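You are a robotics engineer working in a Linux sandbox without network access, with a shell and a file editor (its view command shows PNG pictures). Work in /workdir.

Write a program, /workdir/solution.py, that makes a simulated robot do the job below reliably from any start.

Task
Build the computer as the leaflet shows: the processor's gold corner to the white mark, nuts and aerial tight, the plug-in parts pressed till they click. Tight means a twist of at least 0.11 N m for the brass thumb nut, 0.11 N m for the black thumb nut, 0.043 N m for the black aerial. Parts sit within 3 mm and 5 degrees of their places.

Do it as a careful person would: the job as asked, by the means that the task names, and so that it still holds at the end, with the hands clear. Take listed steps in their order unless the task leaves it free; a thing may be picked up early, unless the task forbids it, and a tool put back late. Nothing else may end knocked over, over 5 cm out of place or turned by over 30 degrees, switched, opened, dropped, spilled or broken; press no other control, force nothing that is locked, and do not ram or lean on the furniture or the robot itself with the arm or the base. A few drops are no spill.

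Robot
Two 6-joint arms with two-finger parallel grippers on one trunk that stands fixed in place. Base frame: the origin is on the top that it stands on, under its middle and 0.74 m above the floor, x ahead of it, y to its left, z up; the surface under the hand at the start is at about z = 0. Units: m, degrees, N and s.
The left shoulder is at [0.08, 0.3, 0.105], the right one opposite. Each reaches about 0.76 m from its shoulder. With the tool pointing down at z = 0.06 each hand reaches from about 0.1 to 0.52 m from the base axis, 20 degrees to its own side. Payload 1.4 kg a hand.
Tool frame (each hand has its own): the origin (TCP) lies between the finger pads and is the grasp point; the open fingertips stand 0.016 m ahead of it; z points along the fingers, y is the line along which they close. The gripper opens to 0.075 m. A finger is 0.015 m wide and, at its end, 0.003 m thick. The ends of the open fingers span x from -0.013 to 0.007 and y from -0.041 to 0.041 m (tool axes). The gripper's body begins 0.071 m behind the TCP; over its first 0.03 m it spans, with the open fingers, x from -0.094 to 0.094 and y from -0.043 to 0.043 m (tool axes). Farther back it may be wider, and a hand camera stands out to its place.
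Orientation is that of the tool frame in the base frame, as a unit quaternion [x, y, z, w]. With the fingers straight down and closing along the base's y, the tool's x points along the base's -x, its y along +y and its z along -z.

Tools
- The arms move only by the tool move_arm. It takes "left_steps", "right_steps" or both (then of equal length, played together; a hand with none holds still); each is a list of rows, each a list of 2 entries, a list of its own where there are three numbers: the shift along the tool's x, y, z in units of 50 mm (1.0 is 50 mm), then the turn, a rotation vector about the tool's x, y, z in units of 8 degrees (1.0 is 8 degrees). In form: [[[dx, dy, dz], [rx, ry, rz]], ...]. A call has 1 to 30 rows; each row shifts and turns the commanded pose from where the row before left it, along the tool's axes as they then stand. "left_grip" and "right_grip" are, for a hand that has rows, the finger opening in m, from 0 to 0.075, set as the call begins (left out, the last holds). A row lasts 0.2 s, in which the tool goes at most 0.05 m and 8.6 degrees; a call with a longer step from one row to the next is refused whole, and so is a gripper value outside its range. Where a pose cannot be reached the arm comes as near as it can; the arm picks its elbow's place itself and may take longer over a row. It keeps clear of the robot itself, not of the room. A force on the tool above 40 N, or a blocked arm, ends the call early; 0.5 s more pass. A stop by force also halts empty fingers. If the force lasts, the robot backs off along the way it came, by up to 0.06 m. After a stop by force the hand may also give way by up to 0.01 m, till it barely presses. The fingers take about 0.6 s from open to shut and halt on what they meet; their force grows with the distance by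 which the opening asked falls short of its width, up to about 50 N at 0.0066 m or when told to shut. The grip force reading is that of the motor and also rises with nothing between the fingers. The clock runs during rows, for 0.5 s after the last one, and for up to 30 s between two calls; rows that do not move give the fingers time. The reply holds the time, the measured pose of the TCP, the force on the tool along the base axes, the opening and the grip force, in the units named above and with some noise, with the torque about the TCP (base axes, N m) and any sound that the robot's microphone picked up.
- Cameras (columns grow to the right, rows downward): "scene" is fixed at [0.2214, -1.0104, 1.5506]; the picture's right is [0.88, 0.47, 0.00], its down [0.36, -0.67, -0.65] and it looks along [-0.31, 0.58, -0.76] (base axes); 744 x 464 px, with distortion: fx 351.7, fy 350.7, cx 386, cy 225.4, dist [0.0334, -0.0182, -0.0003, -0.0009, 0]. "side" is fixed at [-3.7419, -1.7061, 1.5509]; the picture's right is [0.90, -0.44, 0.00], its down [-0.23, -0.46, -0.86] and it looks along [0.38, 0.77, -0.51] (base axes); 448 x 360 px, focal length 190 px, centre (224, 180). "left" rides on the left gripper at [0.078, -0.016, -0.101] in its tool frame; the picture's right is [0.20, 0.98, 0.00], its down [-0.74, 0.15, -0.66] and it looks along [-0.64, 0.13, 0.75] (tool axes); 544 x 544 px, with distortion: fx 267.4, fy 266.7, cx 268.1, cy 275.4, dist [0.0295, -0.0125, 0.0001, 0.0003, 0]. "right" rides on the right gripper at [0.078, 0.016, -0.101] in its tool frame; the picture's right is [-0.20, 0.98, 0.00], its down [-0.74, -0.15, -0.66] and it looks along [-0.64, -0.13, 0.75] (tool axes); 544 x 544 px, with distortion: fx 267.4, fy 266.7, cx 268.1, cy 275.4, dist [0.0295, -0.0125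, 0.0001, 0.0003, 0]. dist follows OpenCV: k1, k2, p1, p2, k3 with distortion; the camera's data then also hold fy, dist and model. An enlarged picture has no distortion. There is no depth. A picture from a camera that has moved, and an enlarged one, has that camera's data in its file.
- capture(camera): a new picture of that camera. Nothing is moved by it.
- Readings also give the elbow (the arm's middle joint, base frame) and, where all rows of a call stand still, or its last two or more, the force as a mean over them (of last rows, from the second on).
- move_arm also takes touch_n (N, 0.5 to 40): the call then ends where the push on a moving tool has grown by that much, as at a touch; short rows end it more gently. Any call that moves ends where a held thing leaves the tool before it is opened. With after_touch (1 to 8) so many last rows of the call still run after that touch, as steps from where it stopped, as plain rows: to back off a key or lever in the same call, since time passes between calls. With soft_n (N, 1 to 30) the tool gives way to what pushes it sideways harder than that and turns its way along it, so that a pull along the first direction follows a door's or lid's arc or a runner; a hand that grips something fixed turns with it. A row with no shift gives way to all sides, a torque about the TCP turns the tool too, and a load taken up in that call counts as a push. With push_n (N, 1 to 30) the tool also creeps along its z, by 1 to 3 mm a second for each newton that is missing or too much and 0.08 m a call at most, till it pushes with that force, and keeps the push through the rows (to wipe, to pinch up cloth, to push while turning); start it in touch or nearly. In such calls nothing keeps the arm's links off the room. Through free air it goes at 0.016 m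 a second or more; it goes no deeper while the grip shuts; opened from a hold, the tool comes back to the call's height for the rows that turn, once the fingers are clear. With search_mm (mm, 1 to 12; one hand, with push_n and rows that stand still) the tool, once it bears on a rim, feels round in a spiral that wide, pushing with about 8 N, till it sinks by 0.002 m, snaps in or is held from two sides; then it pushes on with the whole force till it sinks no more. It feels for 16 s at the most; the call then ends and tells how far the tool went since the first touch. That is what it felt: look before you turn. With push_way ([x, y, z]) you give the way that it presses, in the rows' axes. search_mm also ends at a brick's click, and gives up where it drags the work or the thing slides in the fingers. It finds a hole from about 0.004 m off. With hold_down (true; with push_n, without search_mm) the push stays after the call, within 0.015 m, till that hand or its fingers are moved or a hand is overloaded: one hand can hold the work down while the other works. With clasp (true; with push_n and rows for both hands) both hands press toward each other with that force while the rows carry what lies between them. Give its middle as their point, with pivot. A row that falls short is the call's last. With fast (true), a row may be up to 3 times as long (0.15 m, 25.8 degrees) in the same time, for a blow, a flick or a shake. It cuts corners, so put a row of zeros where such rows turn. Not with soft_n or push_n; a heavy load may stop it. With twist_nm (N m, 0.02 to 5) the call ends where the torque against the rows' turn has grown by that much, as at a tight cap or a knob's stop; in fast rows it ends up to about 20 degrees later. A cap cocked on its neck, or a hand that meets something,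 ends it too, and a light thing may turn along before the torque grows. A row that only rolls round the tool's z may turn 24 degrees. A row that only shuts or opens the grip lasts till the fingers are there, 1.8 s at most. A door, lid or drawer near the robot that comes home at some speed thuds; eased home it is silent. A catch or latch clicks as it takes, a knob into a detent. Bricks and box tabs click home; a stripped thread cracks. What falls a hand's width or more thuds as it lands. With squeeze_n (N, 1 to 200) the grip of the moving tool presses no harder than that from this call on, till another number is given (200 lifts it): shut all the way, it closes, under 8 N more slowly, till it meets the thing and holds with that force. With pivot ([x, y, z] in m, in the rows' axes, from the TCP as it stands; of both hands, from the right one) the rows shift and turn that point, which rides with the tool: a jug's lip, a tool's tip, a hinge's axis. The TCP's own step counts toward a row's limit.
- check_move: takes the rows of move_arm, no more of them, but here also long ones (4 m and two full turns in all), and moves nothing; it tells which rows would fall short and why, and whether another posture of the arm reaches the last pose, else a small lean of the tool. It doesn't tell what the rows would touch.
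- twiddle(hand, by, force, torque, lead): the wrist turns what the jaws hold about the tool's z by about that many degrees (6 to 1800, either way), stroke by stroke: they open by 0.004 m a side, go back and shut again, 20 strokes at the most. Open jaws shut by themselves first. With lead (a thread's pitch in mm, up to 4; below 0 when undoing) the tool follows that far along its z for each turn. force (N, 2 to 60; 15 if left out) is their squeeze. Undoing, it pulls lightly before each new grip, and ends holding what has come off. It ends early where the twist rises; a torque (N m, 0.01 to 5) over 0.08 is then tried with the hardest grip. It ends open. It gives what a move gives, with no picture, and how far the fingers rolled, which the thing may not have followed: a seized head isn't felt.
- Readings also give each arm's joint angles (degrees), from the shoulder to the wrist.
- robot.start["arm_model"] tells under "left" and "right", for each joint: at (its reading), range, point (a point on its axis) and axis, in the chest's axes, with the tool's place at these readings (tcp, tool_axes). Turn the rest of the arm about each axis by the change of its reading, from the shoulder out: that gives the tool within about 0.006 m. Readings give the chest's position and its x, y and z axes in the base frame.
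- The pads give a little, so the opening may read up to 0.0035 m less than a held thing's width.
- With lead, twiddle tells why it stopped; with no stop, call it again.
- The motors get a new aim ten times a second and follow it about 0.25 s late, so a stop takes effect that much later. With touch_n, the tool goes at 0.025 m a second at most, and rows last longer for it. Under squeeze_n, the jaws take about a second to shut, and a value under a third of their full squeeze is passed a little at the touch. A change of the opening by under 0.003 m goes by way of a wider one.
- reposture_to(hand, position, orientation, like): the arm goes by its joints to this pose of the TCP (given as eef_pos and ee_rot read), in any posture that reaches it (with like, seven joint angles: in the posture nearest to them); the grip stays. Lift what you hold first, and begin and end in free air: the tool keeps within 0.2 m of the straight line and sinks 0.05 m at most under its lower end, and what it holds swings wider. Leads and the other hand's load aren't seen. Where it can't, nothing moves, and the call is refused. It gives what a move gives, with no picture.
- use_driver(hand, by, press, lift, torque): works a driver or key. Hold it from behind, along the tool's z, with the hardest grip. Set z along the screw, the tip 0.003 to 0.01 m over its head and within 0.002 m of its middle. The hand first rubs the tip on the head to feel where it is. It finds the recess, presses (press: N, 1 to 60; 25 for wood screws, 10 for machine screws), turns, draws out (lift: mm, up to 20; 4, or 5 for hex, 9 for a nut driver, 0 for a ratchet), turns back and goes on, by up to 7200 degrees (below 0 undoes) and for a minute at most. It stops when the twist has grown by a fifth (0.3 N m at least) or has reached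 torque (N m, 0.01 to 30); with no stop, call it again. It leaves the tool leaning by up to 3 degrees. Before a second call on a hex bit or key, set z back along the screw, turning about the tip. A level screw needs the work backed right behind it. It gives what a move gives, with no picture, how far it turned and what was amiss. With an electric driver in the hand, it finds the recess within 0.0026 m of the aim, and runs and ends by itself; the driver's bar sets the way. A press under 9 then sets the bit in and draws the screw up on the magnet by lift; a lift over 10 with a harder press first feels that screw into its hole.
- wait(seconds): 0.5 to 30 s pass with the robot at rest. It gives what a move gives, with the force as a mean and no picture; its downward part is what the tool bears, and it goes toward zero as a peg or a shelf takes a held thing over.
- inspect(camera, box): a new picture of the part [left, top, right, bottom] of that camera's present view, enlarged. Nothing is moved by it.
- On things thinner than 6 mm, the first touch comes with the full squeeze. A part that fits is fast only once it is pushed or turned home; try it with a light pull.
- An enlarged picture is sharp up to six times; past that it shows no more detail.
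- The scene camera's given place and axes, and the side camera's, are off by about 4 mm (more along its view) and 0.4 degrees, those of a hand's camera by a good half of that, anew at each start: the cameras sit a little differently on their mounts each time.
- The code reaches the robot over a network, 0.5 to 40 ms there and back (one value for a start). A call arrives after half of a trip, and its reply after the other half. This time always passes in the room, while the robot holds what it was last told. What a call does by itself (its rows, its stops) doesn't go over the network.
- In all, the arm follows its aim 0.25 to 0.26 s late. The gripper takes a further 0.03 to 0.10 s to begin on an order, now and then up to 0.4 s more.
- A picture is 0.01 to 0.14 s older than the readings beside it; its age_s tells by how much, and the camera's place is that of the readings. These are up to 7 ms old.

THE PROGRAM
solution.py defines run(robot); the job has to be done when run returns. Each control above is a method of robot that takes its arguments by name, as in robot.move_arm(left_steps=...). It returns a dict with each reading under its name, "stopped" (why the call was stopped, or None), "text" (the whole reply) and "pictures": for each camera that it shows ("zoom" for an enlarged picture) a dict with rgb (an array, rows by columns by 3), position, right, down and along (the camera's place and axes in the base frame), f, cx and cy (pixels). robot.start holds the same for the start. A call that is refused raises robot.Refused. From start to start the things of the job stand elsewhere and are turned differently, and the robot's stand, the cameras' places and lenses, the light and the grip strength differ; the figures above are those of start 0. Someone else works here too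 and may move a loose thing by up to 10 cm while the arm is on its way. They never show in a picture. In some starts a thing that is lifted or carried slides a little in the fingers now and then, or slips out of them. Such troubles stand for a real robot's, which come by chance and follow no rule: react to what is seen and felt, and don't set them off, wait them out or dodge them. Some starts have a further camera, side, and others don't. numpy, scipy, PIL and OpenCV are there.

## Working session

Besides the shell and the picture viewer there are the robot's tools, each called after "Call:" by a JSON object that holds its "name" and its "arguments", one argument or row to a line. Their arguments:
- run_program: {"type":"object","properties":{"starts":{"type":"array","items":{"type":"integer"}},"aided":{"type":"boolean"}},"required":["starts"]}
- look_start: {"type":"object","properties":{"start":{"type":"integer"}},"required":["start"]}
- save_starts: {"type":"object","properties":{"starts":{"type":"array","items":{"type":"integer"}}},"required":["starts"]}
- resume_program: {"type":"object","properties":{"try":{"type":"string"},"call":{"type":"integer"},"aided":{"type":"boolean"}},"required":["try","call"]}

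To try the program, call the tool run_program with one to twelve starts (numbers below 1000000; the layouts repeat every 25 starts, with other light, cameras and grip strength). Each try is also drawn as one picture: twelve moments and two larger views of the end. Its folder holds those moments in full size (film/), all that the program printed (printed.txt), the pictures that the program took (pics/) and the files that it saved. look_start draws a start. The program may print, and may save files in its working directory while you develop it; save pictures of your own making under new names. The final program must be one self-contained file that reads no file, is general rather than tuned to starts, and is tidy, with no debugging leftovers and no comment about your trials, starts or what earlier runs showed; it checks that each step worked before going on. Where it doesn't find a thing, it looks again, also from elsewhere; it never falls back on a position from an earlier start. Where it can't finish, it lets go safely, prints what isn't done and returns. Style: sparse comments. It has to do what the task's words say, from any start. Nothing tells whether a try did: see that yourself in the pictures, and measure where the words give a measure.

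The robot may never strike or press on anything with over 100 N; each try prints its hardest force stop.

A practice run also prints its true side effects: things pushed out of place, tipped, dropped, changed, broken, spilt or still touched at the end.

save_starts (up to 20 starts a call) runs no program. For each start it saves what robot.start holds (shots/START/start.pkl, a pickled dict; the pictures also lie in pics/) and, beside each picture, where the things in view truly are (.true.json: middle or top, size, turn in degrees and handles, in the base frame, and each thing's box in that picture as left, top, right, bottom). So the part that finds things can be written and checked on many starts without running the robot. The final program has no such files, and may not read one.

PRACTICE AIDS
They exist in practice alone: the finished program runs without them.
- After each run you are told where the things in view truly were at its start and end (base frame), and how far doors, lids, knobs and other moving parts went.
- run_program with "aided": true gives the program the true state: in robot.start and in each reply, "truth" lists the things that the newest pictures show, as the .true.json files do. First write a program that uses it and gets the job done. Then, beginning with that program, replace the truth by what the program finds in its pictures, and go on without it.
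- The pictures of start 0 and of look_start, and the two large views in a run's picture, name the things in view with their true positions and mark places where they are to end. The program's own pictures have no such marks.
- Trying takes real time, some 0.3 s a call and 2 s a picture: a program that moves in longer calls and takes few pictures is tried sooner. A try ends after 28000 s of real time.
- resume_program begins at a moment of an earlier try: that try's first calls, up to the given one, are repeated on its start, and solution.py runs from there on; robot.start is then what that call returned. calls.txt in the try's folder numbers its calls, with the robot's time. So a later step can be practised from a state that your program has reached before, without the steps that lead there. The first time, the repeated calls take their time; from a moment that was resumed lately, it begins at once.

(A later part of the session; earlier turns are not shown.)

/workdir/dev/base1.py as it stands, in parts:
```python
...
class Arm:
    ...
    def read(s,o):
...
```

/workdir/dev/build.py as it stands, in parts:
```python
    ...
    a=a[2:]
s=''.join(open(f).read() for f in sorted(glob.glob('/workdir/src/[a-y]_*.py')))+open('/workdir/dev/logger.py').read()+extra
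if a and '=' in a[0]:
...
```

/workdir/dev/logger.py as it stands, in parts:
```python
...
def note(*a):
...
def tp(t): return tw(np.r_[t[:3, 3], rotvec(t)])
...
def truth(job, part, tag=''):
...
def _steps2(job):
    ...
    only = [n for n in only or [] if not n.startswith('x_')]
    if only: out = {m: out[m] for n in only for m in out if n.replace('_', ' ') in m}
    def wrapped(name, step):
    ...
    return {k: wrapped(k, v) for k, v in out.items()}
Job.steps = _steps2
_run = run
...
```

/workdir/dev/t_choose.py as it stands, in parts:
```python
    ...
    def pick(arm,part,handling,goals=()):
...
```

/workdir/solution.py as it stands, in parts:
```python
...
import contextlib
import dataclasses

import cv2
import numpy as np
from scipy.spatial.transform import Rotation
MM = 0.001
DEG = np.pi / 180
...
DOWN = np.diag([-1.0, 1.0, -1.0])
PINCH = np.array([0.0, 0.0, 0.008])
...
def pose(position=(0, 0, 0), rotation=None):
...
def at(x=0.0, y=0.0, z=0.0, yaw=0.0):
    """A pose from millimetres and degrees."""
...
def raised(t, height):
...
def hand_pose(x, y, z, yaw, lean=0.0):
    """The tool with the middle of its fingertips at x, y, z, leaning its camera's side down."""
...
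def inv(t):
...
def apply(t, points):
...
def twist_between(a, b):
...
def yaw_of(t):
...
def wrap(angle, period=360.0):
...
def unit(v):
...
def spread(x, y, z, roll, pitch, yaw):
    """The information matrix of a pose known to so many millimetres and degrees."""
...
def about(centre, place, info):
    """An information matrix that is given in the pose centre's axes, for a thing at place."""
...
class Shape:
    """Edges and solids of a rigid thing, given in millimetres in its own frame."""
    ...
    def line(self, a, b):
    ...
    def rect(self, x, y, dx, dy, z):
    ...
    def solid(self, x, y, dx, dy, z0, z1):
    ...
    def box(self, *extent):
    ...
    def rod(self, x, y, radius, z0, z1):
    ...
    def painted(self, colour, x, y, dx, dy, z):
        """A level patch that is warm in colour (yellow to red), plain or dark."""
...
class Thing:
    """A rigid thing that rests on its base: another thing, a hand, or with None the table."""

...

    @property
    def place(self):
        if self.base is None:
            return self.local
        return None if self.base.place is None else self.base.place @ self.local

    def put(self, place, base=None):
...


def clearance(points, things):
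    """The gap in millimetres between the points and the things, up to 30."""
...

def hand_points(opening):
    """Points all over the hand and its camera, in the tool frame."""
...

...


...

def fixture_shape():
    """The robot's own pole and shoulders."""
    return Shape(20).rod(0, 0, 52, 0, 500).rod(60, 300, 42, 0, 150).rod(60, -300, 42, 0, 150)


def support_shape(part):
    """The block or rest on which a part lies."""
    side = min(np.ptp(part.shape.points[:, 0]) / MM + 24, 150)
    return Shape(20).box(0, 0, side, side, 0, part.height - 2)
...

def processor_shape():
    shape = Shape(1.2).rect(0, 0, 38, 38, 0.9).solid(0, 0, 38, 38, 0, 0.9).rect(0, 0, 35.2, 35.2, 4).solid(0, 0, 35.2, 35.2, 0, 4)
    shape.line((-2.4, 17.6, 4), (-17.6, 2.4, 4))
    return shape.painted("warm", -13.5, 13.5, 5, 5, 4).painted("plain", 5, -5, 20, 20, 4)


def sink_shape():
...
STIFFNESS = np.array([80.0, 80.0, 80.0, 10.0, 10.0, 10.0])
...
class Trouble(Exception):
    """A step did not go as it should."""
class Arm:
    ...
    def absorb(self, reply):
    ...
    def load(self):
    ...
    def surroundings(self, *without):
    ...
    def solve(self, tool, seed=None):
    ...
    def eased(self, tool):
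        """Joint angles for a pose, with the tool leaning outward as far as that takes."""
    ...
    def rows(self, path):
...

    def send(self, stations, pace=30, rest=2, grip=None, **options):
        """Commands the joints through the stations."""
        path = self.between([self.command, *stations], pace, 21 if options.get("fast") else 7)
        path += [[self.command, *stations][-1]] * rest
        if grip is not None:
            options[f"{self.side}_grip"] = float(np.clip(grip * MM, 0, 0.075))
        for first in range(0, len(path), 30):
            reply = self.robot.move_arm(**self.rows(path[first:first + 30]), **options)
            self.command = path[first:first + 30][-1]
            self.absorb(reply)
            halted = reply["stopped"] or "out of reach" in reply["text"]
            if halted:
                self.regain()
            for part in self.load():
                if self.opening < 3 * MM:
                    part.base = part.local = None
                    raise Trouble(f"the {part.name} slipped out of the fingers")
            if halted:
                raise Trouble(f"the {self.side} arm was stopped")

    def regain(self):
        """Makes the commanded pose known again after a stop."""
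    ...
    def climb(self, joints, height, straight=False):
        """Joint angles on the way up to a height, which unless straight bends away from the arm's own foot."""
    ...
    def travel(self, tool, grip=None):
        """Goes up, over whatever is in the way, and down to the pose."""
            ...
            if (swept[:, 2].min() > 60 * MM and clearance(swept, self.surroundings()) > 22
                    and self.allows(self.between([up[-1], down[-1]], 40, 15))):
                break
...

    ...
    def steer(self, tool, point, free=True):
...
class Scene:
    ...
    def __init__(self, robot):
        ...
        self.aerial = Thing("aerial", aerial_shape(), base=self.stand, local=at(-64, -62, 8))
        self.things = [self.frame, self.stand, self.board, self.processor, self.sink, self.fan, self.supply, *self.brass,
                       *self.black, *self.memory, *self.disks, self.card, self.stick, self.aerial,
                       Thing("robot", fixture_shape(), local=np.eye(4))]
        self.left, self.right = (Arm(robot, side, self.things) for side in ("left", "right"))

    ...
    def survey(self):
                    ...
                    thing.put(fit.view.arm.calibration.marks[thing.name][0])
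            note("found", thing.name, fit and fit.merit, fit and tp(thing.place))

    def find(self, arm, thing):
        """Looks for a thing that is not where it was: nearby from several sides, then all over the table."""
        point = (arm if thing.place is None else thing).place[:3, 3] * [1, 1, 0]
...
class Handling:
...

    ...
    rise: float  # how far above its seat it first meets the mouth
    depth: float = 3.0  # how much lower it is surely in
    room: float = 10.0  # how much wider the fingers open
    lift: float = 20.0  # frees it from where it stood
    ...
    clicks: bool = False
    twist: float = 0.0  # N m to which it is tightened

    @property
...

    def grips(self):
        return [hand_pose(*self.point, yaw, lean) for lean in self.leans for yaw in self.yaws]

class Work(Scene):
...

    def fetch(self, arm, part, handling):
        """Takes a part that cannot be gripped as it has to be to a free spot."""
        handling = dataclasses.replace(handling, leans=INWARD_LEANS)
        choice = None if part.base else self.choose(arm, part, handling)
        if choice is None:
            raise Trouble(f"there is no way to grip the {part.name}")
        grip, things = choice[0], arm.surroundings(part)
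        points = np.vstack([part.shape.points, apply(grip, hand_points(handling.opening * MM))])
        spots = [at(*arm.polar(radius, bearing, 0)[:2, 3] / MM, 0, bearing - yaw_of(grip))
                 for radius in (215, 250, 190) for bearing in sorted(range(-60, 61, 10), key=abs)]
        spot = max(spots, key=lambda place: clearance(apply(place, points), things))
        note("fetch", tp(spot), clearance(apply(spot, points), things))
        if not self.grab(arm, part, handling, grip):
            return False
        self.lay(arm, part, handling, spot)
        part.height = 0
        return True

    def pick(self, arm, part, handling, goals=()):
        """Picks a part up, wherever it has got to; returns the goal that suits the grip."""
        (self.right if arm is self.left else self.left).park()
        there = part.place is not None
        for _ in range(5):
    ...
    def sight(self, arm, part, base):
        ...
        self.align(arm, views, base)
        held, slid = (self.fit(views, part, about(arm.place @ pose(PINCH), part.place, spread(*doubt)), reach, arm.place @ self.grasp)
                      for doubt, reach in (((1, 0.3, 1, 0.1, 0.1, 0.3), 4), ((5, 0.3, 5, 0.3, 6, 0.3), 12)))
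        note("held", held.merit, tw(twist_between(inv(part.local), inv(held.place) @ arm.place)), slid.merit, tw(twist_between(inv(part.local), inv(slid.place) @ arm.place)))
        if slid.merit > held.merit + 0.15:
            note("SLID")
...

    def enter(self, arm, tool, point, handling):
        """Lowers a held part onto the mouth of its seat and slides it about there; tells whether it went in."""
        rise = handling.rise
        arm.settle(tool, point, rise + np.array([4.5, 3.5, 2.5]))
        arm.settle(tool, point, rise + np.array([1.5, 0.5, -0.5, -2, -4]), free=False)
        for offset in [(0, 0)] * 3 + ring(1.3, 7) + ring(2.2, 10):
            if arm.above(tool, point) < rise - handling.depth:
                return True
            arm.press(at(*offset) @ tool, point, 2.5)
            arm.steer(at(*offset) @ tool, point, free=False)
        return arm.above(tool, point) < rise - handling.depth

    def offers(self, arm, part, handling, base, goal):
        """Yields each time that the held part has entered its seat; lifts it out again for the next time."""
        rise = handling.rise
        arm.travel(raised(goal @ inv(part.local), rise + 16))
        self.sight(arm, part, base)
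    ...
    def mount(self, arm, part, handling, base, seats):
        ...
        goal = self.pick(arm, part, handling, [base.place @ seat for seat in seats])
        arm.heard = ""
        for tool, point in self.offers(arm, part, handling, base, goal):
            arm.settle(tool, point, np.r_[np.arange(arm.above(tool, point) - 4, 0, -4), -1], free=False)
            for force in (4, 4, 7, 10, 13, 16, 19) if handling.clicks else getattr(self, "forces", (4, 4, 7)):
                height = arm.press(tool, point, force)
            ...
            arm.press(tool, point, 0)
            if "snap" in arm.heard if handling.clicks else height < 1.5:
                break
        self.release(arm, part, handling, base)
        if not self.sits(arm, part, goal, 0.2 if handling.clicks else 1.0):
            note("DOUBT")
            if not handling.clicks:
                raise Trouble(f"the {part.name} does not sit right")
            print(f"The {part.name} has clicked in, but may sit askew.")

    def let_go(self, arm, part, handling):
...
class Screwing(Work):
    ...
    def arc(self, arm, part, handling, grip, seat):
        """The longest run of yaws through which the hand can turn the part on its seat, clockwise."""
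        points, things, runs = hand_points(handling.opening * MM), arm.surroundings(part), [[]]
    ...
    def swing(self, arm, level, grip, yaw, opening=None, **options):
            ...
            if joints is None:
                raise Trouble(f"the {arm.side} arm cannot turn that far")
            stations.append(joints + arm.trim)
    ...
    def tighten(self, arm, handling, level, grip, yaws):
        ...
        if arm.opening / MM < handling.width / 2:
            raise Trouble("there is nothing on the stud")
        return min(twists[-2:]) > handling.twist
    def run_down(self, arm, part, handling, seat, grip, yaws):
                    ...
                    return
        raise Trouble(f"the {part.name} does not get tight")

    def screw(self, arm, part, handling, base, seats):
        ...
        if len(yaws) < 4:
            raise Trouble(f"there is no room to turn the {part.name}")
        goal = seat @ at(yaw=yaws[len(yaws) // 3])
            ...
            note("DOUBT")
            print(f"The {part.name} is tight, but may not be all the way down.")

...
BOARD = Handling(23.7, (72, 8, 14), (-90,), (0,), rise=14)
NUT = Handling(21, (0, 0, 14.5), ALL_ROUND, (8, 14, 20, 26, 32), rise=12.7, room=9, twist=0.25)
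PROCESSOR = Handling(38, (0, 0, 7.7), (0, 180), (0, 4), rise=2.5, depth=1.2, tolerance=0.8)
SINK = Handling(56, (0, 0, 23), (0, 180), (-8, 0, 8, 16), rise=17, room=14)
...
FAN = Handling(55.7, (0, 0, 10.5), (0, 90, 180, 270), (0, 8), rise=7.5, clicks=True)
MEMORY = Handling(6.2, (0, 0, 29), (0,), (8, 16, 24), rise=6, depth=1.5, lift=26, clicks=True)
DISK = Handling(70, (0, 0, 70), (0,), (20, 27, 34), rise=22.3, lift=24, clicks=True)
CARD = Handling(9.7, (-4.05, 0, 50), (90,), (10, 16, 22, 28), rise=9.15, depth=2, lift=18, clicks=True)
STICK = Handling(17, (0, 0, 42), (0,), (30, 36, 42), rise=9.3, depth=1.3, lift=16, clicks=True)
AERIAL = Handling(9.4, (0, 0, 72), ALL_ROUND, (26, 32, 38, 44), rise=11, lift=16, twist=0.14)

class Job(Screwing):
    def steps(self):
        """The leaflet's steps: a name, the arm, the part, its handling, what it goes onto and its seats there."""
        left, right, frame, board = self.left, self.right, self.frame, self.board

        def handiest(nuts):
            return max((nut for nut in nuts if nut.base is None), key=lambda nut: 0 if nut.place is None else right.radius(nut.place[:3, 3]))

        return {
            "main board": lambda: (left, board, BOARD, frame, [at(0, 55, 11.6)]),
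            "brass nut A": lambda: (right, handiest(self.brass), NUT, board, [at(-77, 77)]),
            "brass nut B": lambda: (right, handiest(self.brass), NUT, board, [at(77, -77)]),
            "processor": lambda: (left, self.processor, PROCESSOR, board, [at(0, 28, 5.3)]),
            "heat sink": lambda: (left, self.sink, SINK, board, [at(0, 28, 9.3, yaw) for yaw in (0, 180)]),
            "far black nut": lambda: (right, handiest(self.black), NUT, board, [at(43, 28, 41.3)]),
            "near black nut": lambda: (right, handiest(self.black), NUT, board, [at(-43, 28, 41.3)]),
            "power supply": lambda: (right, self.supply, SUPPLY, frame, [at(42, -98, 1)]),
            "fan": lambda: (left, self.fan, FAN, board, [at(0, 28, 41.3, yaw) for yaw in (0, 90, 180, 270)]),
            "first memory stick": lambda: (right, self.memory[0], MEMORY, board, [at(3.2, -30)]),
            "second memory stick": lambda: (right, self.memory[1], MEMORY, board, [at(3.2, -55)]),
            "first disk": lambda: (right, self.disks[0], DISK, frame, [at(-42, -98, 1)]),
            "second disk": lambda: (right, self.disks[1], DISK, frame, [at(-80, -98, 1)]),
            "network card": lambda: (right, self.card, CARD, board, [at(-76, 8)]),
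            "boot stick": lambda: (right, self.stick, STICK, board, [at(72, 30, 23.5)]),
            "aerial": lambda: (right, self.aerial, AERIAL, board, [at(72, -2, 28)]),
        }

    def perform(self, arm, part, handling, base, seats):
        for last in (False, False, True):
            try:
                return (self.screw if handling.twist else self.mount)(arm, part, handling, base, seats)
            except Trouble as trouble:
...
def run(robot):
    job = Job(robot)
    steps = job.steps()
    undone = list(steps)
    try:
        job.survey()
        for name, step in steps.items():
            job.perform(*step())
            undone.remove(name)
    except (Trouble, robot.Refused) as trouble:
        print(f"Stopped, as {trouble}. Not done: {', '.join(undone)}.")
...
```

```bash
cd /workdir && cat > dev/ed.py <<'E'
import glob
def sub(a,b,count=1):
    hits=[f for f in glob.glob('/workdir/src/*.py') if a in open(f).read()]
    assert len(hits)==1,(hits,a)
    s=open(hits[0]).read(); assert count==0 or s.count(a)==count,(s.count(a),a)
    open(hits[0],'w').write(s.replace(a,b))
def method(name,new,indent='    '):
    import re
    for f in glob.glob('/workdir/src/*.py'):
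        s=open(f).read(); m=re.search(rf'^{indent}def {name}\(.*?(?=^\n+{indent}?\S|^\n+\S|\Z)' if indent=='' else rf'^    def {name}\(.*?(?=^\n+(    )?\S|\Z)',s,re.S|re.M) if indent else re.search(rf'^def {name}\(.*?(?=^\n+\S|\Z)',s,re.S|re.M)
        if m:
            new=new.strip('\n')
            open(f,'w').write(s[:m.start()]+new+'\n'+s[m.end():] if new else s[:m.start()-1]+s[m.end():]); return
    raise KeyError(name)
E
cd dev && python - <<'E'
from ed import *
method('processor_shape','''
def processor_shape():
    shape = Shape(1.2).rect(0, 0, 37.9, 38, 1).solid(0, 0, 37.9, 38, 0, 1).rect(0, 0, 35.65, 35.2, 4).solid(0, 0, 35.65, 35.2, 0, 4)
    shape.line((-2.5, 17.6, 4), (-17.33, 2.77, 4))
    return shape.painted("warm", -13.5, 13.5, 5, 5, 4).painted("plain", 5, -5, 20, 20, 4)
''','')
method('fixture_shape','''
def fixture_shape():
    """The robot's own pole and the feet of its arms."""
    shape = Shape(20).rod(0, 0, 52, 0, 500)
    for y in (-300, 300):
        shape.rod(60, y, 50, 0, 145).box(20, y, 100, 180, 0, 55)
    return shape
''','')
sub('''        self.things = [self.frame, self.stand, self.board, self.processor, self.sink, self.fan, self.supply, *self.brass,
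                       *self.black, *self.memory, *self.disks, self.card, self.stick, self.aerial,
                       Thing("robot", fixture_shape(), local=np.eye(4))]''','''        self.fixture = Thing("robot", fixture_shape(), local=np.eye(4))
        self.things = [self.frame, self.stand, self.board, self.processor, self.sink, self.fan, self.supply, *self.brass,
                       *self.black, *self.memory, *self.disks, self.card, self.stick, self.aerial, self.fixture]''')
method('allows','''
    def allows(self, stations):
        """Whether the arm stays clear of the robot itself on its way through the stations."""
        path = self.between([self.command, *stations], 40, 20)
        path = path[::-1 - len(path) // 30][::-1]
        return "would meet" not in self.robot.check_move(**self.rows(path))["text"]
''')
method('send','''
    def send(self, stations, pace=30, rest=2, grip=None, **options):
        """Commands the joints through the stations."""
        path = self.between([self.command, *stations], pace, 21 if options.get("fast") else 7)
        path += [[self.command, *stations][-1]] * rest
        if grip is not None:
            options[f"{self.side}_grip"] = float(np.clip(grip * MM, 0, 0.075))
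        while path:
            reply = self.robot.move_arm(**self.rows(path[:30]), **options)
            self.command, path = path[:30][-1], path[30:]
            self.absorb(reply)
            if reply["stopped"] or "out of reach" in reply["text"]:
                self.regain()
                path[:1] = self.between([self.command, *path[:1]], pace)
            for part in self.load():
                if self.opening < 3 * MM:
                    part.base = part.local = None
                    raise Trouble(f"the {part.name} slipped out of the fingers")
            if reply["stopped"] and (self.load() or "left the tool" not in reply["stopped"]):
                raise Trouble(f"the {self.side} arm was stopped")
''')
sub("and self.allows(self.between([up[-1], down[-1]], 40, 15))):","and self.allows([*up, down[-1]])):")
method('choose','''
    def awkwardness(self, arm, part, handling, tool, lift):
        """How little room the joints and the hand have at a pose and at some height above it."""
        margin = min(-1 if joints is None else arm.chain.margin(joints) for joints in map(arm.solve, (tool, raised(tool, lift))))
        if margin < 0:
            return np.inf
        hand = np.vstack([apply(raised(tool, up), hand_points(handling.opening * MM)) for up in (0, lift)])
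        room, own_room = clearance(hand, arm.surroundings(part, self.fixture)), clearance(hand, [self.fixture])
        return 6 / (0.1 + margin) + 6 / (0.3 + room) + (30 - own_room) / 8

    def choose(self, arm, part, handling, goals=(), spare=10):
        """The grip and the goal that leave most room at both ends, if any will do."""
        choices = []
        for grip in handling.grips():
            start = 8 * (1 + grip[2, 2]) + self.awkwardness(arm, part, handling, part.place @ grip, handling.lift + 5)
            if start < np.inf:
                ends = [(self.awkwardness(arm, part, handling, goal @ grip, handling.rise + 12), goal) for goal in goals]
                end, goal = min(ends, key=lambda pair: pair[0], default=(0, None))
                choices.append((start + end, grip, goal))
        for total, grip, goal in sorted(choices, key=lambda choice: choice[0])[:15]:
            tool = at(*unit(arm.chain.points[0, :2] - part.place[:2, 3]) * spare) @ part.place @ grip
            low, high = arm.solve(tool), arm.eased(raised(tool, 45))
            if total < (48 if part.base else 21) and low is not None and high is not None:
                if arm.allows([*arm.climb(arm.joints, 180), *arm.climb(high, 180)[::-1], low]):
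                    note("choose", part.name, total, tp(grip @ pose(PINCH) @ inv(pose(rotation=DOWN))), [round(clearance(apply(t @ grip, hand_points(handling.opening * MM)), arm.surroundings(part)), 1) for t in (part.place, goal) if t is not None], (low / DEG).round())
                    return grip, goal
        return None
''')
method('fetch','''
    def fetch(self, arm, part, handling):
        """Takes a part that cannot be gripped as it has to be to a free spot; tells whether it was there."""
        handling = dataclasses.replace(handling, leans=INWARD_LEANS)
        choice = None if part.base else self.choose(arm, part, handling) or self.choose(arm, part, handling, spare=0)
        if choice is None:
            raise Trouble(f"there is no way to grip the {part.name}")
        grip, spots = choice[0], []
        for radius, bearing in itertools.product((150, 185, 220, 255), range(-50, 51, 10)):
            for twist in (0, -80, 80):
                spot = at(*arm.polar(radius, bearing, 0)[:2, 3] / MM, 0, bearing + twist - yaw_of(grip))
                room = clearance(apply(spot, part.shape.points), arm.surroundings(part))
                effort = self.awkwardness(arm, part, handling, spot @ grip, handling.lift + 8)
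                spots.append((effort + 60 / (1 + room) + abs(radius - 220) / 30 + abs(bearing) / 100 + abs(twist) / 100, spot))
        spot = min(spots, key=lambda pair: pair[0])[1]
        note("fetch", tp(spot), min(pair[0] for pair in spots))
        if not self.grab(arm, part, handling, grip):
            return False
        self.lay(arm, part, handling, spot)
        part.height = 0
        return True
''')
sub("import dataclasses\n","import dataclasses\nimport functools\nimport itertools\n")
sub("def hand_points(opening):","@functools.lru_cache\ndef hand_points(opening):")
sub('''        held, slid = (self.fit(views, part, about(arm.place @ pose(PINCH), part.place, spread(*doubt)), reach, arm.place @ self.grasp)
                      for doubt, reach in (((1, 0.3, 1, 0.1, 0.1, 0.3), 4), ((5, 0.3, 5, 0.3, 6, 0.3), 12)))
''','''        pinch, expected = arm.place @ pose(PINCH), arm.place @ self.grasp
        depth = np.r_[unit(PINCH - arm.mount[:3, 3]), 0, 0, 0] / (0.12 * MM)
        held = self.fit(views, part, about(pinch, part.place, spread(1, 0.3, 1, 0.1, 0.1, 0.3) + np.outer(depth, depth)), 4, expected)
        slid = self.fit(views, part, about(pinch, part.place, spread(5, 0.3, 5, 0.3, 6, 0.3)), 12, expected)
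        change = twist_between(held.place, slid.place)
        plain = np.linalg.norm(change[:3]) > 3 * MM or np.linalg.norm(change[3:]) > 4 * DEG
''')
sub("if slid.merit > held.merit + 0.15:","if slid.merit > held.merit + (0.2 if plain else 0.35):")
method('enter','''
    def enter(self, arm, tool, point, handling):
        """Lowers a held part onto the mouth of its seat and slides it about there; tells whether it went in."""
        arm.settle(tool, point, handling.rise + np.array([4.5, 3.5, 2.5]))
        arm.settle(tool, point, handling.rise + np.array([1.5, 0.5, -0.5, -2, -4]), free=False)
        firm = 7 if handling.clicks else 2.5
        wiggle = [(at(), 2.5)] * 3 + [(at(*offset), 2.5) for offset in ring(1.3, 7)] + [(at(), firm), (at(), 1.5 * firm)]
        wiggle += [(at(*offset, 0, (-0.7, 0.7)[k % 2]), firm) for k, offset in enumerate(ring(2.2, 10))] + [(at(), 2 * firm)]
        for offset, force in wiggle:
            if arm.above(tool, point) < handling.inside or "snap" in arm.heard:
                return True
            aim = pose(apply(tool, point)) @ offset @ pose(-apply(tool, point)) @ tool
            arm.press(aim, point, force)
            arm.steer(aim, point, free=False)
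        return arm.above(tool, point) < handling.inside + 1.2
''')
sub("    depth: float = 3.0  # how much lower it is surely in\n","")
sub('''    def grips(self):''','''    @property
    def inside(self):
        return max(self.rise - 3.5, 0.7)

    def grips(self):''')
sub("    twist: float = 0.0  # N m to which it is tightened\n","    turns: float = 0.0  # of its thread\n    squeeze: float = 200.0  # N with which it is tightened\n    twist: float = 0.0  # N m to which it is tightened\n")
sub("rise=12.7, room=9, twist=0.25)","rise=12.7, room=9, turns=6, twist=0.3)")
sub(", depth=1.2","");sub(", depth=1.5","");sub(", depth=2","");sub(", depth=1.3","")
sub("lift=16, twist=0.14)","lift=16, turns=3, squeeze=30, twist=0.09)")
sub('''        arm.heard = ""
        for tool, point in self.offers(arm, part, handling, base, goal):
            arm.settle(tool, point, np.r_[np.arange(arm.above(tool, point) - 4, 0, -4), -1], free=False)
            for force in (4, 4, 7, 10, 13, 16, 19) if handling.clicks else getattr(self, "forces", (4, 4, 7)):''','''        for tool, point in self.offers(arm, part, handling, base, goal):
            arm.settle(tool, point, np.r_[np.arange(arm.above(tool, point) - 4, 0, -4), -1], free=False)
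            for force in (4, 4, 7, 10, 13, 16, 19) if handling.clicks else (4, 4, 7):''')
sub("if handling.clicks else height < 1.5:","if handling.clicks else height < min(handling.rise - 0.5, 3):")
sub('''        rise = handling.rise
        arm.travel(raised(goal''','''        rise, arm.heard = handling.rise, ""
        arm.travel(raised(goal''')
sub('''        if not self.sits(arm, part, goal, 0.2 if handling.clicks else 1.0):
            note("DOUBT")
            if not handling.clicks:
                raise Trouble(f"the {part.name} does not sit right")
            print(f"The {part.name} has clicked in, but may sit askew.")
''','''        if handling.clicks:
            note("sits", self.sits(arm, part, goal))
            part.put(goal, base)
        elif not self.sits(arm, part, goal, 1.0):
            raise Trouble(f"the {part.name} does not sit right")
''')
E
cat > ../src/i_screw.py <<'E'


# ---------------------------------------------------------------- screwing

PITCH = 0.7
LIGHT_SQUEEZE = 14


class Stud:
    """A hand that turns a round part on an upright stud, stroke by stroke, between two yaws."""

    def __init__(self, arm, handling, seat, grip, yaws):
        self.arm, self.handling, self.seat, self.grip = arm, handling, seat, grip
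        self.first, self.last = yaws[0], yaws[-1]
        self.height = 1.5
        self.trims = {}

    def tool(self, yaw):
        return self.seat @ at(z=self.height, yaw=yaw) @ self.grip

    def yaw(self):
        middle = (self.first + self.last) / 2
        return middle + wrap(yaw_of(inv(self.seat) @ self.arm.place @ inv(self.grip)) - middle)

    def swing(self, yaw, squeeze):
        """Shuts the fingers with a force, or with 0 opens them, and turns to a yaw; returns how far clockwise that was."""
        arm, start = self.arm, self.yaw()
        stations = [arm.command]
        for between in np.linspace(start, yaw, int(abs(start - yaw) / 18) + 2)[1:]:
            joints = arm.solve(self.tool(between), stations[-1])
            if joints is None:
                raise Trouble(f"the {arm.side} arm cannot turn that far")
            stations.append(joints + arm.trim)
        arm.send(stations, rest=1, grip=0 if squeeze else self.handling.opening, squeeze_n=squeeze or 200, fast=True)
        return start - self.yaw()

    def stroke(self, yaw, squeeze):
        """A swing that learns the trim which suits its direction."""
        arm, clockwise = self.arm, yaw < self.yaw()
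        arm.trim = self.trims.get(clockwise, arm.trim)
        turned = self.swing(yaw, squeeze)
        miss = arm.steer(self.tool(yaw), PINCH, free=not squeeze) if abs(self.yaw() - yaw) < 4 else np.zeros(3)
        note("  stroke", turned, -miss, arm.opening / MM, arm.force, arm.torque @ arm.place[:3, 2])
        if not squeeze and np.abs(miss).max() > 2:
            arm.arrive(self.tool(yaw), PINCH, 2)
        self.trims[clockwise] = arm.trim
        return turned

    def effort(self):
        arm = self.arm
        by_lag = 0.87 * STIFFNESS[5] * (arm.command - arm.joints)[5]
        return (by_lag - arm.torque @ arm.place[:3, 2]) / 2 / -self.grip[2, 2]

    def tighten(self):
        """Tries the part with a hard grip, in small steps while it resists; tells whether it is tight."""
        idle, twists = [], []
        for yaw in self.first - np.array([3, 5]):
            self.swing(yaw, 0)
            idle.append(self.effort())
        for yaw in np.arange(self.first - 9, self.last, -4):
            self.swing(yaw, self.handling.squeeze)
            twists.append(self.effort() - np.mean(idle))
            if len(twists) > 3 and (min(twists[-3:]) > self.handling.twist or np.mean(twists[-3:]) < 0.06):
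                break
        note("tighten", np.array(idle), np.array(twists), self.arm.opening / MM)
        if self.arm.opening / MM < self.handling.width / 2:
            raise Trouble("there is nothing on the stud")
        return min(twists[-3:]) > self.handling.twist

    def run_down(self, left):
        """Turns a part home, some degrees away, with a grip that slips before the thread is strained; tells whether it got tight."""
        turned, trial = 0, left + 90
        while turned < left + 7 * 360:
            height = 1.5 + PITCH * max(left - turned - 540, 0) / 360
            self.height = height - 2 * (turned < left / 6)
            turned += max(self.stroke(self.last, LIGHT_SQUEEZE), 20)
            self.height = height
            self.stroke(self.first, 0)
            if turned > trial:
                self.watch(round(turned))
                if self.tighten():
                    return True
                trial = turned + 180
        return False

    def slacken(self, angle):
        count = int(angle / (self.first - self.last)) + 1
        for _ in range(count):
            self.stroke(self.last, 0)
            self.stroke(self.last + angle / count, 200)


class Screwing(Work):
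    def arc(self, arm, part, handling, grip, seat):
        """The longest run of yaws through which the hand can turn the part on its seat, clockwise."""
        def reaches(yaw, height):
            joints = arm.solve(seat @ at(z=height, yaw=yaw) @ grip)
            return joints is not None and arm.chain.margin(joints) > 2.5

        points, things, runs = hand_points(handling.opening * MM), arm.surroundings(part), [[]]
        for yaw in arm.bearing(seat[:3, 3]) - yaw_of(seat) + np.arange(110, -111, -10):
            if reaches(yaw, 8) and clearance(apply(seat @ at(z=2, yaw=yaw) @ grip, points), things) > 3:
                runs[-1].append(yaw)
            else:
                runs.append([])
        yaws = max(runs, key=len)
        return yaws if len(yaws) > 3 and reaches(yaws[len(yaws) // 3], handling.rise + 9) else []

    def stud(self, arm, part, handling, seat):
        """Chooses the hand's lean for a stud; returns it with the stud and the yaw at which to come down."""
        arcs = {lean: self.arc(arm, part, handling, hand_pose(*handling.point, 0, lean), seat) for lean in handling.leans}
        note("arcs", [(round(a[0]), round(a[-1])) if a else None for a in arcs.values()])
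        lean = max(arcs, key=lambda lean: arcs[lean] and len(arcs[lean]) + 30 * np.cos(lean * DEG) or 0)
        if not arcs[lean]:
            raise Trouble(f"there is no room to turn the {part.name}")
        return lean, Stud(arm, handling, seat, hand_pose(*handling.point, 0, lean), arcs[lean]), arcs[lean][len(arcs[lean]) // 3]

    def screw(self, arm, part, handling, base, seats, slack=0):
        """Sets a part on its stud, unless it is there already, tightens it and turns it back by slack."""
        seat = base.place @ seats[0]
        lean, stud, yaw = self.stud(arm, part, handling, seat)
        stud.watch = lambda tag="": (arm.look(apply(seat, part.shape.points)), truth(self, part, tag))
        if part.base is base:
            tool = stud.tool(yaw)
            arm.travel(raised(tool, 45), grip=handling.opening)
            self.align(arm, [arm.look()], base)
            arm.settle(tool, PINCH, [height for height in (24, 19, 12, 6, 2, 0) if arm.solve(raised(tool, height + 3)) is not None])
            left = 0
        else:
            self.pick(arm, part, dataclasses.replace(handling, leans=(lean,)))
            self.grasp = part.local = part.local @ at(yaw=yaw_of(inv(part.local)))
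            for tool, point in self.offers(arm, part, handling, base, seat @ at(yaw=yaw)):
                arm.settle(tool, point, np.r_[np.arange(arm.above(tool, point) - 3, 0, -3), 0], free=False)
                if arm.press(tool, point, 2.5) < handling.rise - 5:
                    break
            part.put(seat, base)
            left = 360 * handling.turns
            stud.watch()
        if not stud.run_down(left):
            raise Trouble(f"the {part.name} does not get tight")
        if slack:
            stud.watch("tight")
            stud.slacken(slack)
        self.withdraw(arm, handling.opening)
        if not self.sits(arm, part, seat):
            note("DOUBT")
            print(f"The {part.name} is tight, but may not be all the way down.")
E
python - <<'E'
from ed import *
method('steps','''
    def steps(self):
        """The leaflet's steps: a name, the arm, the part, its handling, what it goes onto and its seats there."""
        left, right, frame, board, brass, black = self.left, self.right, self.frame, self.board, self.brass, self.black
        return [
            ("main board", left, board, BOARD, frame, [at(0, 55, 11.6)]),
            ("brass nut A", right, brass[0], NUT, board, [at(-77, 77)]),
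            ("brass nut B", right, brass[1], NUT, board, [at(77, -77)]),
            ("processor", left, self.processor, PROCESSOR, board, [at(0, 28, 5.3)]),
            ("heat sink", left, self.sink, SINK, board, [at(0, 28, 9.3, yaw) for yaw in (0, 180)]),
            # The first nut is left slack till the second is on, so that the heat sink is drawn down level.
            ("far black nut", right, black[0], NUT, board, [at(43, 28, 41.3)], 240),
            ("near black nut", right, black[1], NUT, board, [at(-43, 28, 41.3)]),
            ("tightening the far black nut", right, black[0], NUT, board, [at(43, 28, 41.3)]),
            ("power supply", right, self.supply, SUPPLY, frame, [at(42, -98, 1)]),
            ("fan", left, self.fan, FAN, board, [at(0, 28, 41.3, yaw) for yaw in (0, 90, 180, 270)]),
            ("first memory stick", right, self.memory[0], MEMORY, board, [at(3.2, -30)]),
            ("second memory stick", right, self.memory[1], MEMORY, board, [at(3.2, -55)]),
            ("first disk", right, self.disks[0], DISK, frame, [at(-42, -98, 1)]),
            ("second disk", right, self.disks[1], DISK, frame, [at(-80, -98, 1)]),
            ("network card", right, self.card, CARD, board, [at(-76, 8)]),
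            ("boot stick", right, self.stick, STICK, board, [at(72, 30, 23.5)]),
            ("aerial", right, self.aerial, AERIAL, board, [at(72, -2, 28)]),
        ]
''')
sub("def perform(self, arm, part, handling, base, seats):","def perform(self, arm, part, handling, *where):")
sub("(self.screw if handling.twist else self.mount)(arm, part, handling, base, seats)","(self.screw if handling.turns else self.mount)(arm, part, handling, *where)")
sub('''    steps = job.steps()
    undone = list(steps)
    try:
        job.survey()
        for name, step in steps.items():
            job.perform(*step())
            undone.remove(name)
''','''    undone = [name for name, *_ in job.steps()]
    try:
        job.survey()
        for name, *step in job.steps():
            note("=====", name, _TIME[0])
            job.perform(*step)
            undone.remove(name)
''')
sub('''            note("found", thing.name, fit and fit.merit, fit and tp(thing.place))
''','''            note("found", thing.name, fit and fit.merit, fit and tp(thing.place))
        for nuts in (self.brass, self.black):
            nuts.sort(key=lambda nut: 0 if nut.place is None else -self.right.radius(nut.place[:3, 3]))
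''')
s=open('logger.py').read()
a=s.index("    if only: out = {m"); b=s.index("Job.steps = _steps2")
s=s[:a]+"    return [m for n in only for m in out if n.replace('_', ' ') in m[0]] if only else out\n"+s[b:]
open('logger.py','w').write(s)
E
cat t_choose.py; cd .. && python dev/build.py && python -m pyflakes solution.py 2>&1 | head
```

```text
from u import *
import u,time,sys
FakeRobot.check_move=lambda s,**k:{'text':''}
u.note=lambda *a:print(' '.join(str(np.round(x,1).tolist() if isinstance(x,(np.ndarray,float)) else x) for x in (a[1:3]+a[4:5] if a[0]=='choose' else a[1:])).replace(', ',','),end=' | ')
for n in map(int,sys.argv[1:]):
    job=staged(n); t=time.time(); print(n,end=': ')
    class Done(Exception): pass
    def pick(arm,part,handling,goals=()):
        if part.place is not None and not job.choose(arm,part,handling,goals): print('NONE',part.name,end=' | ')
        raise Done
    job.pick=pick
    for name,step in job.steps().items():
        arm,part,h,base,seats=step()
        try: job.perform(arm,part,h,base,seats)
        except Done: part.put(base.place@seats[0],base)
    print(round(time.time()-t))
python3.13: No module named pyflakes
```

```bash
cd /workdir && ls && ls src dev && wc -l src/* && cat dev/build.py dev/logger.py dev/ed.py dev/t_choose.py
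```

```text
dev
pics
py
runs
shots
solution.py
src
start0
tmp
dev:
_e.py
base0.py
base1.py
build.py
cover.py
ed.py
errfit.py
errfit2.py
errfit3.py
g_board.py
g_finger.py
g_frame.py
g_parts.py
g_stand.py
kin0.py
lg
logger.py
mont.py
obs.py
pr.py
t1.py
t2.py
t3.py
t4.py
t_choose.py
t_fit.py
t_survey.py
u.py
x_nut.py
x_opts.py
x_self.py

src:
a_geo.py
b_shape.py
c_things.py
d_vision.py
e_chain.py
f_arm.py
g_scene.py
h_work.py
i_screw.py
j_job.py
   89 src/a_geo.py
  148 src/b_shape.py
  150 src/c_things.py
  241 src/d_vision.py
  127 src/e_chain.py
  259 src/f_arm.py
  135 src/g_scene.py
  283 src/h_work.py
  147 src/i_screw.py
   76 src/j_job.py
 1655 total
"""build.py [--from RUN:stepname] [--x file] step step ..."""
import sys,glob,pickle,base64,copy
a=sys.argv[1:]; state=None; extra=''
def stream(path):
    out=[]
    with open(path,'rb') as f:
        while True:
            try: out.append(pickle.load(f))
            except EOFError: return out
while a and a[0].startswith('--'):
    if a[0]=='--x': extra=open(a[1]).read()
    else:
        run,name=a[1].split(':'); d=sorted(glob.glob(f'/workdir/runs/{run}'))[-1]
        state=[k for k in stream(d+'/keep.pkl') if k['tag']=='state' and k['name'].startswith(name)][0]['state']
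        st=stream(d+'/calls.pkl')[0][3]
        if st['t']>0:
            line=[l for l in open(d+'/solution.py') if l.startswith('_STATE =')][0]; st=pickle.loads(base64.b64decode(line.split("'")[1]))['start']
        state['start']=st; print('resume',d.split('/')[-1],'call',state['call'])
    a=a[2:]
s=''.join(open(f).read() for f in sorted(glob.glob('/workdir/src/[a-y]_*.py')))+open('/workdir/dev/logger.py').read()+extra
if a and '=' in a[0]:
    a={(tuple(pickle.load(open(f'/workdir/shots/{n}/start.pkl','rb'))['pictures']['scene']['position'])[0] if n else None):x.split('=')[1].split(',') for x in a for n in x.split('=')[0].split(',')}
    a={(round(float(k),4) if k else k):v for k,v in a.items()}
s+=f"\n_ONLY = {a!r}\n_STATE = "+(f"_pickle.loads(_b64.b64decode({base64.b64encode(pickle.dumps(state)).decode()!r}))" if state else 'None')+'\n'
open('/workdir/solution.py','w').write(s); compile(s,'s','exec')


import pickle as _pickle, time as _time, traceback as _tb, base64 as _b64
_LOGF = [None]; _CALL = [0]; _LAST = [None]; _TIME = [0]
def note(*a):
    if _LOGF[0] is None: _LOGF[0] = open('log.txt', 'a')
    print(f'[{_CALL[0]}]', *['(' + ' '.join(f'{y:g}' for y in np.round(x, 2) + 0.0) + ')' if isinstance(x, np.ndarray) else round(float(x), 2) if isinstance(x, (float, np.floating)) else x for x in a], file=_LOGF[0], flush=True)
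def keep(tag, **k):
    with open('keep.pkl', 'ab') as f: _pickle.dump(dict(tag=tag, call=_CALL[0], **k), f)
def tw(t): return np.r_[t[:3] / MM, t[3:] / DEG].round(2)
def tp(t): return tw(np.r_[t[:3, 3], rotvec(t)])
def _things(arm): return [(t.name, t.place, t.base is arm) for t in arm.things]
def _flush():
    if _LAST[0]:
        call, v = _LAST[0]; keep('after', view=call, camera=v.camera, things=_things(v.arm)); _LAST[0] = None
class _Proxy:
    def __init__(s, robot):
        s._r = robot; s.start = robot.start; s.Refused = robot.Refused; s._f = open('calls.pkl', 'wb'); s._put('start', {}, robot.start)
    def _put(s, name, kw, o):
        o = dict(o); s.last = o
        if 'pictures' in o: o['pictures'] = {k: {a: b for a, b in v.items() if a != 'rgb'} for k, v in o['pictures'].items()}
        _pickle.dump((_CALL[0], name, kw, o), s._f); s._f.flush()
    def __getattr__(s, name):
        def call(**kw):
            _flush(); _CALL[0] += 1
            try: o = getattr(s._r, name)(**kw)
            except s.Refused as e:
                note('REFUSED', name, str(e)); s._put(name, kw, {'refused': str(e)}); raise
            s._put(name, kw, o); _TIME[0] = o.get('t', _TIME[0])
            extra = [l for l in o['text'].split('\n') if l and not l.startswith(('t:', 'left_', 'right_', 'chest', 'left joints', 'right joints'))]
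            if name not in ('capture', 'inspect', 'check_move') and (extra or o.get('stopped')): note('>>', name, o.get('t'), o.get('stopped'), ' | '.join(extra))
            return o
        return call
_look = Arm.look
def _look2(self, *a, **k):
    v = _look(self, *a, **k)
    keep('view', side=self.side, camera=v.camera, mount=self.mount, opening=self.opening, joints=self.joints, shift=self.shift, things=_things(self))
    _LAST[0] = _CALL[0], v
    return v
Arm.look = _look2
def truth(job, part, tag=''):
    c = [t for t in job.left.robot.last.get('truth') or [] if all(w in t['name'] for w in part.name.split())]
    if c:
        t = min(c, key=lambda t: np.linalg.norm(t['centre'][:2] - part.place[:2, 3]))
        note('TRUE', tag, np.array(t['centre']) / MM, 'yaw', t['yaw'], 'tilt', t.get('tilt'), np.array(t['foot_top_z']) / MM, {k: v for k, v in t.items() if k not in ('name', 'centre', 'yaw', 'tilt', 'foot_top_z', 'box', 'size')} or '')
_steps = Job.steps
def _steps2(job):
    out = _steps(job)
    only = _ONLY.get(round(float(job.left.robot.start['pictures']['scene']['position'][0]), 4), _ONLY.get(None)) if isinstance(_ONLY, dict) else _ONLY
    for n in only or []:
        if n.startswith('x_'): globals()[n](job)
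    only = [n for n in only or [] if not n.startswith('x_')]
    return [m for n in only for m in out if n.replace('_', ' ') in m[0]] if only else out
Job.steps = _steps2
_run = run
def run(robot):
    t0 = _time.process_time(); p = _Proxy(robot)
    try: _run(p)
    except Exception: note(_tb.format_exc()); print(_tb.format_exc()[-200:])
    note('===== end', _TIME[0]); _flush()
import glob
def sub(a,b,count=1):
    hits=[f for f in glob.glob('/workdir/src/*.py') if a in open(f).read()]
    assert len(hits)==1,(hits,a)
    s=open(hits[0]).read(); assert count==0 or s.count(a)==count,(s.count(a),a)
    open(hits[0],'w').write(s.replace(a,b))
def method(name,new,indent='    '):
    import re
    for f in glob.glob('/workdir/src/*.py'):
        s=open(f).read(); m=re.search(rf'^{indent}def {name}\(.*?(?=^\n+{indent}?\S|^\n+\S|\Z)' if indent=='' else rf'^    def {name}\(.*?(?=^\n+(    )?\S|\Z)',s,re.S|re.M) if indent else re.search(rf'^def {name}\(.*?(?=^\n+\S|\Z)',s,re.S|re.M)
        if m:
            new=new.strip('\n')
            open(f,'w').write(s[:m.start()]+new+'\n'+s[m.end():] if new else s[:m.start()-1]+s[m.end():]); return
    raise KeyError(name)
from u import *
import u,time,sys
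FakeRobot.check_move=lambda s,**k:{'text':''}
u.note=lambda *a:print(' '.join(str(np.round(x,1).tolist() if isinstance(x,(np.ndarray,float)) else x) for x in (a[1:3]+a[4:5] if a[0]=='choose' else a[1:])).replace(', ',','),end=' | ')
for n in map(int,sys.argv[1:]):
    job=staged(n); t=time.time(); print(n,end=': ')
    class Done(Exception): pass
    def pick(arm,part,handling,goals=()):
        if part.place is not None and not job.choose(arm,part,handling,goals): print('NONE',part.name,end=' | ')
        raise Done
    job.pick=pick
    for name,step in job.steps().items():
        arm,part,h,base,seats=step()
        try: job.perform(arm,part,h,base,seats)
        except Done: part.put(base.place@seats[0],base)
    print(round(time.time()-t))
```

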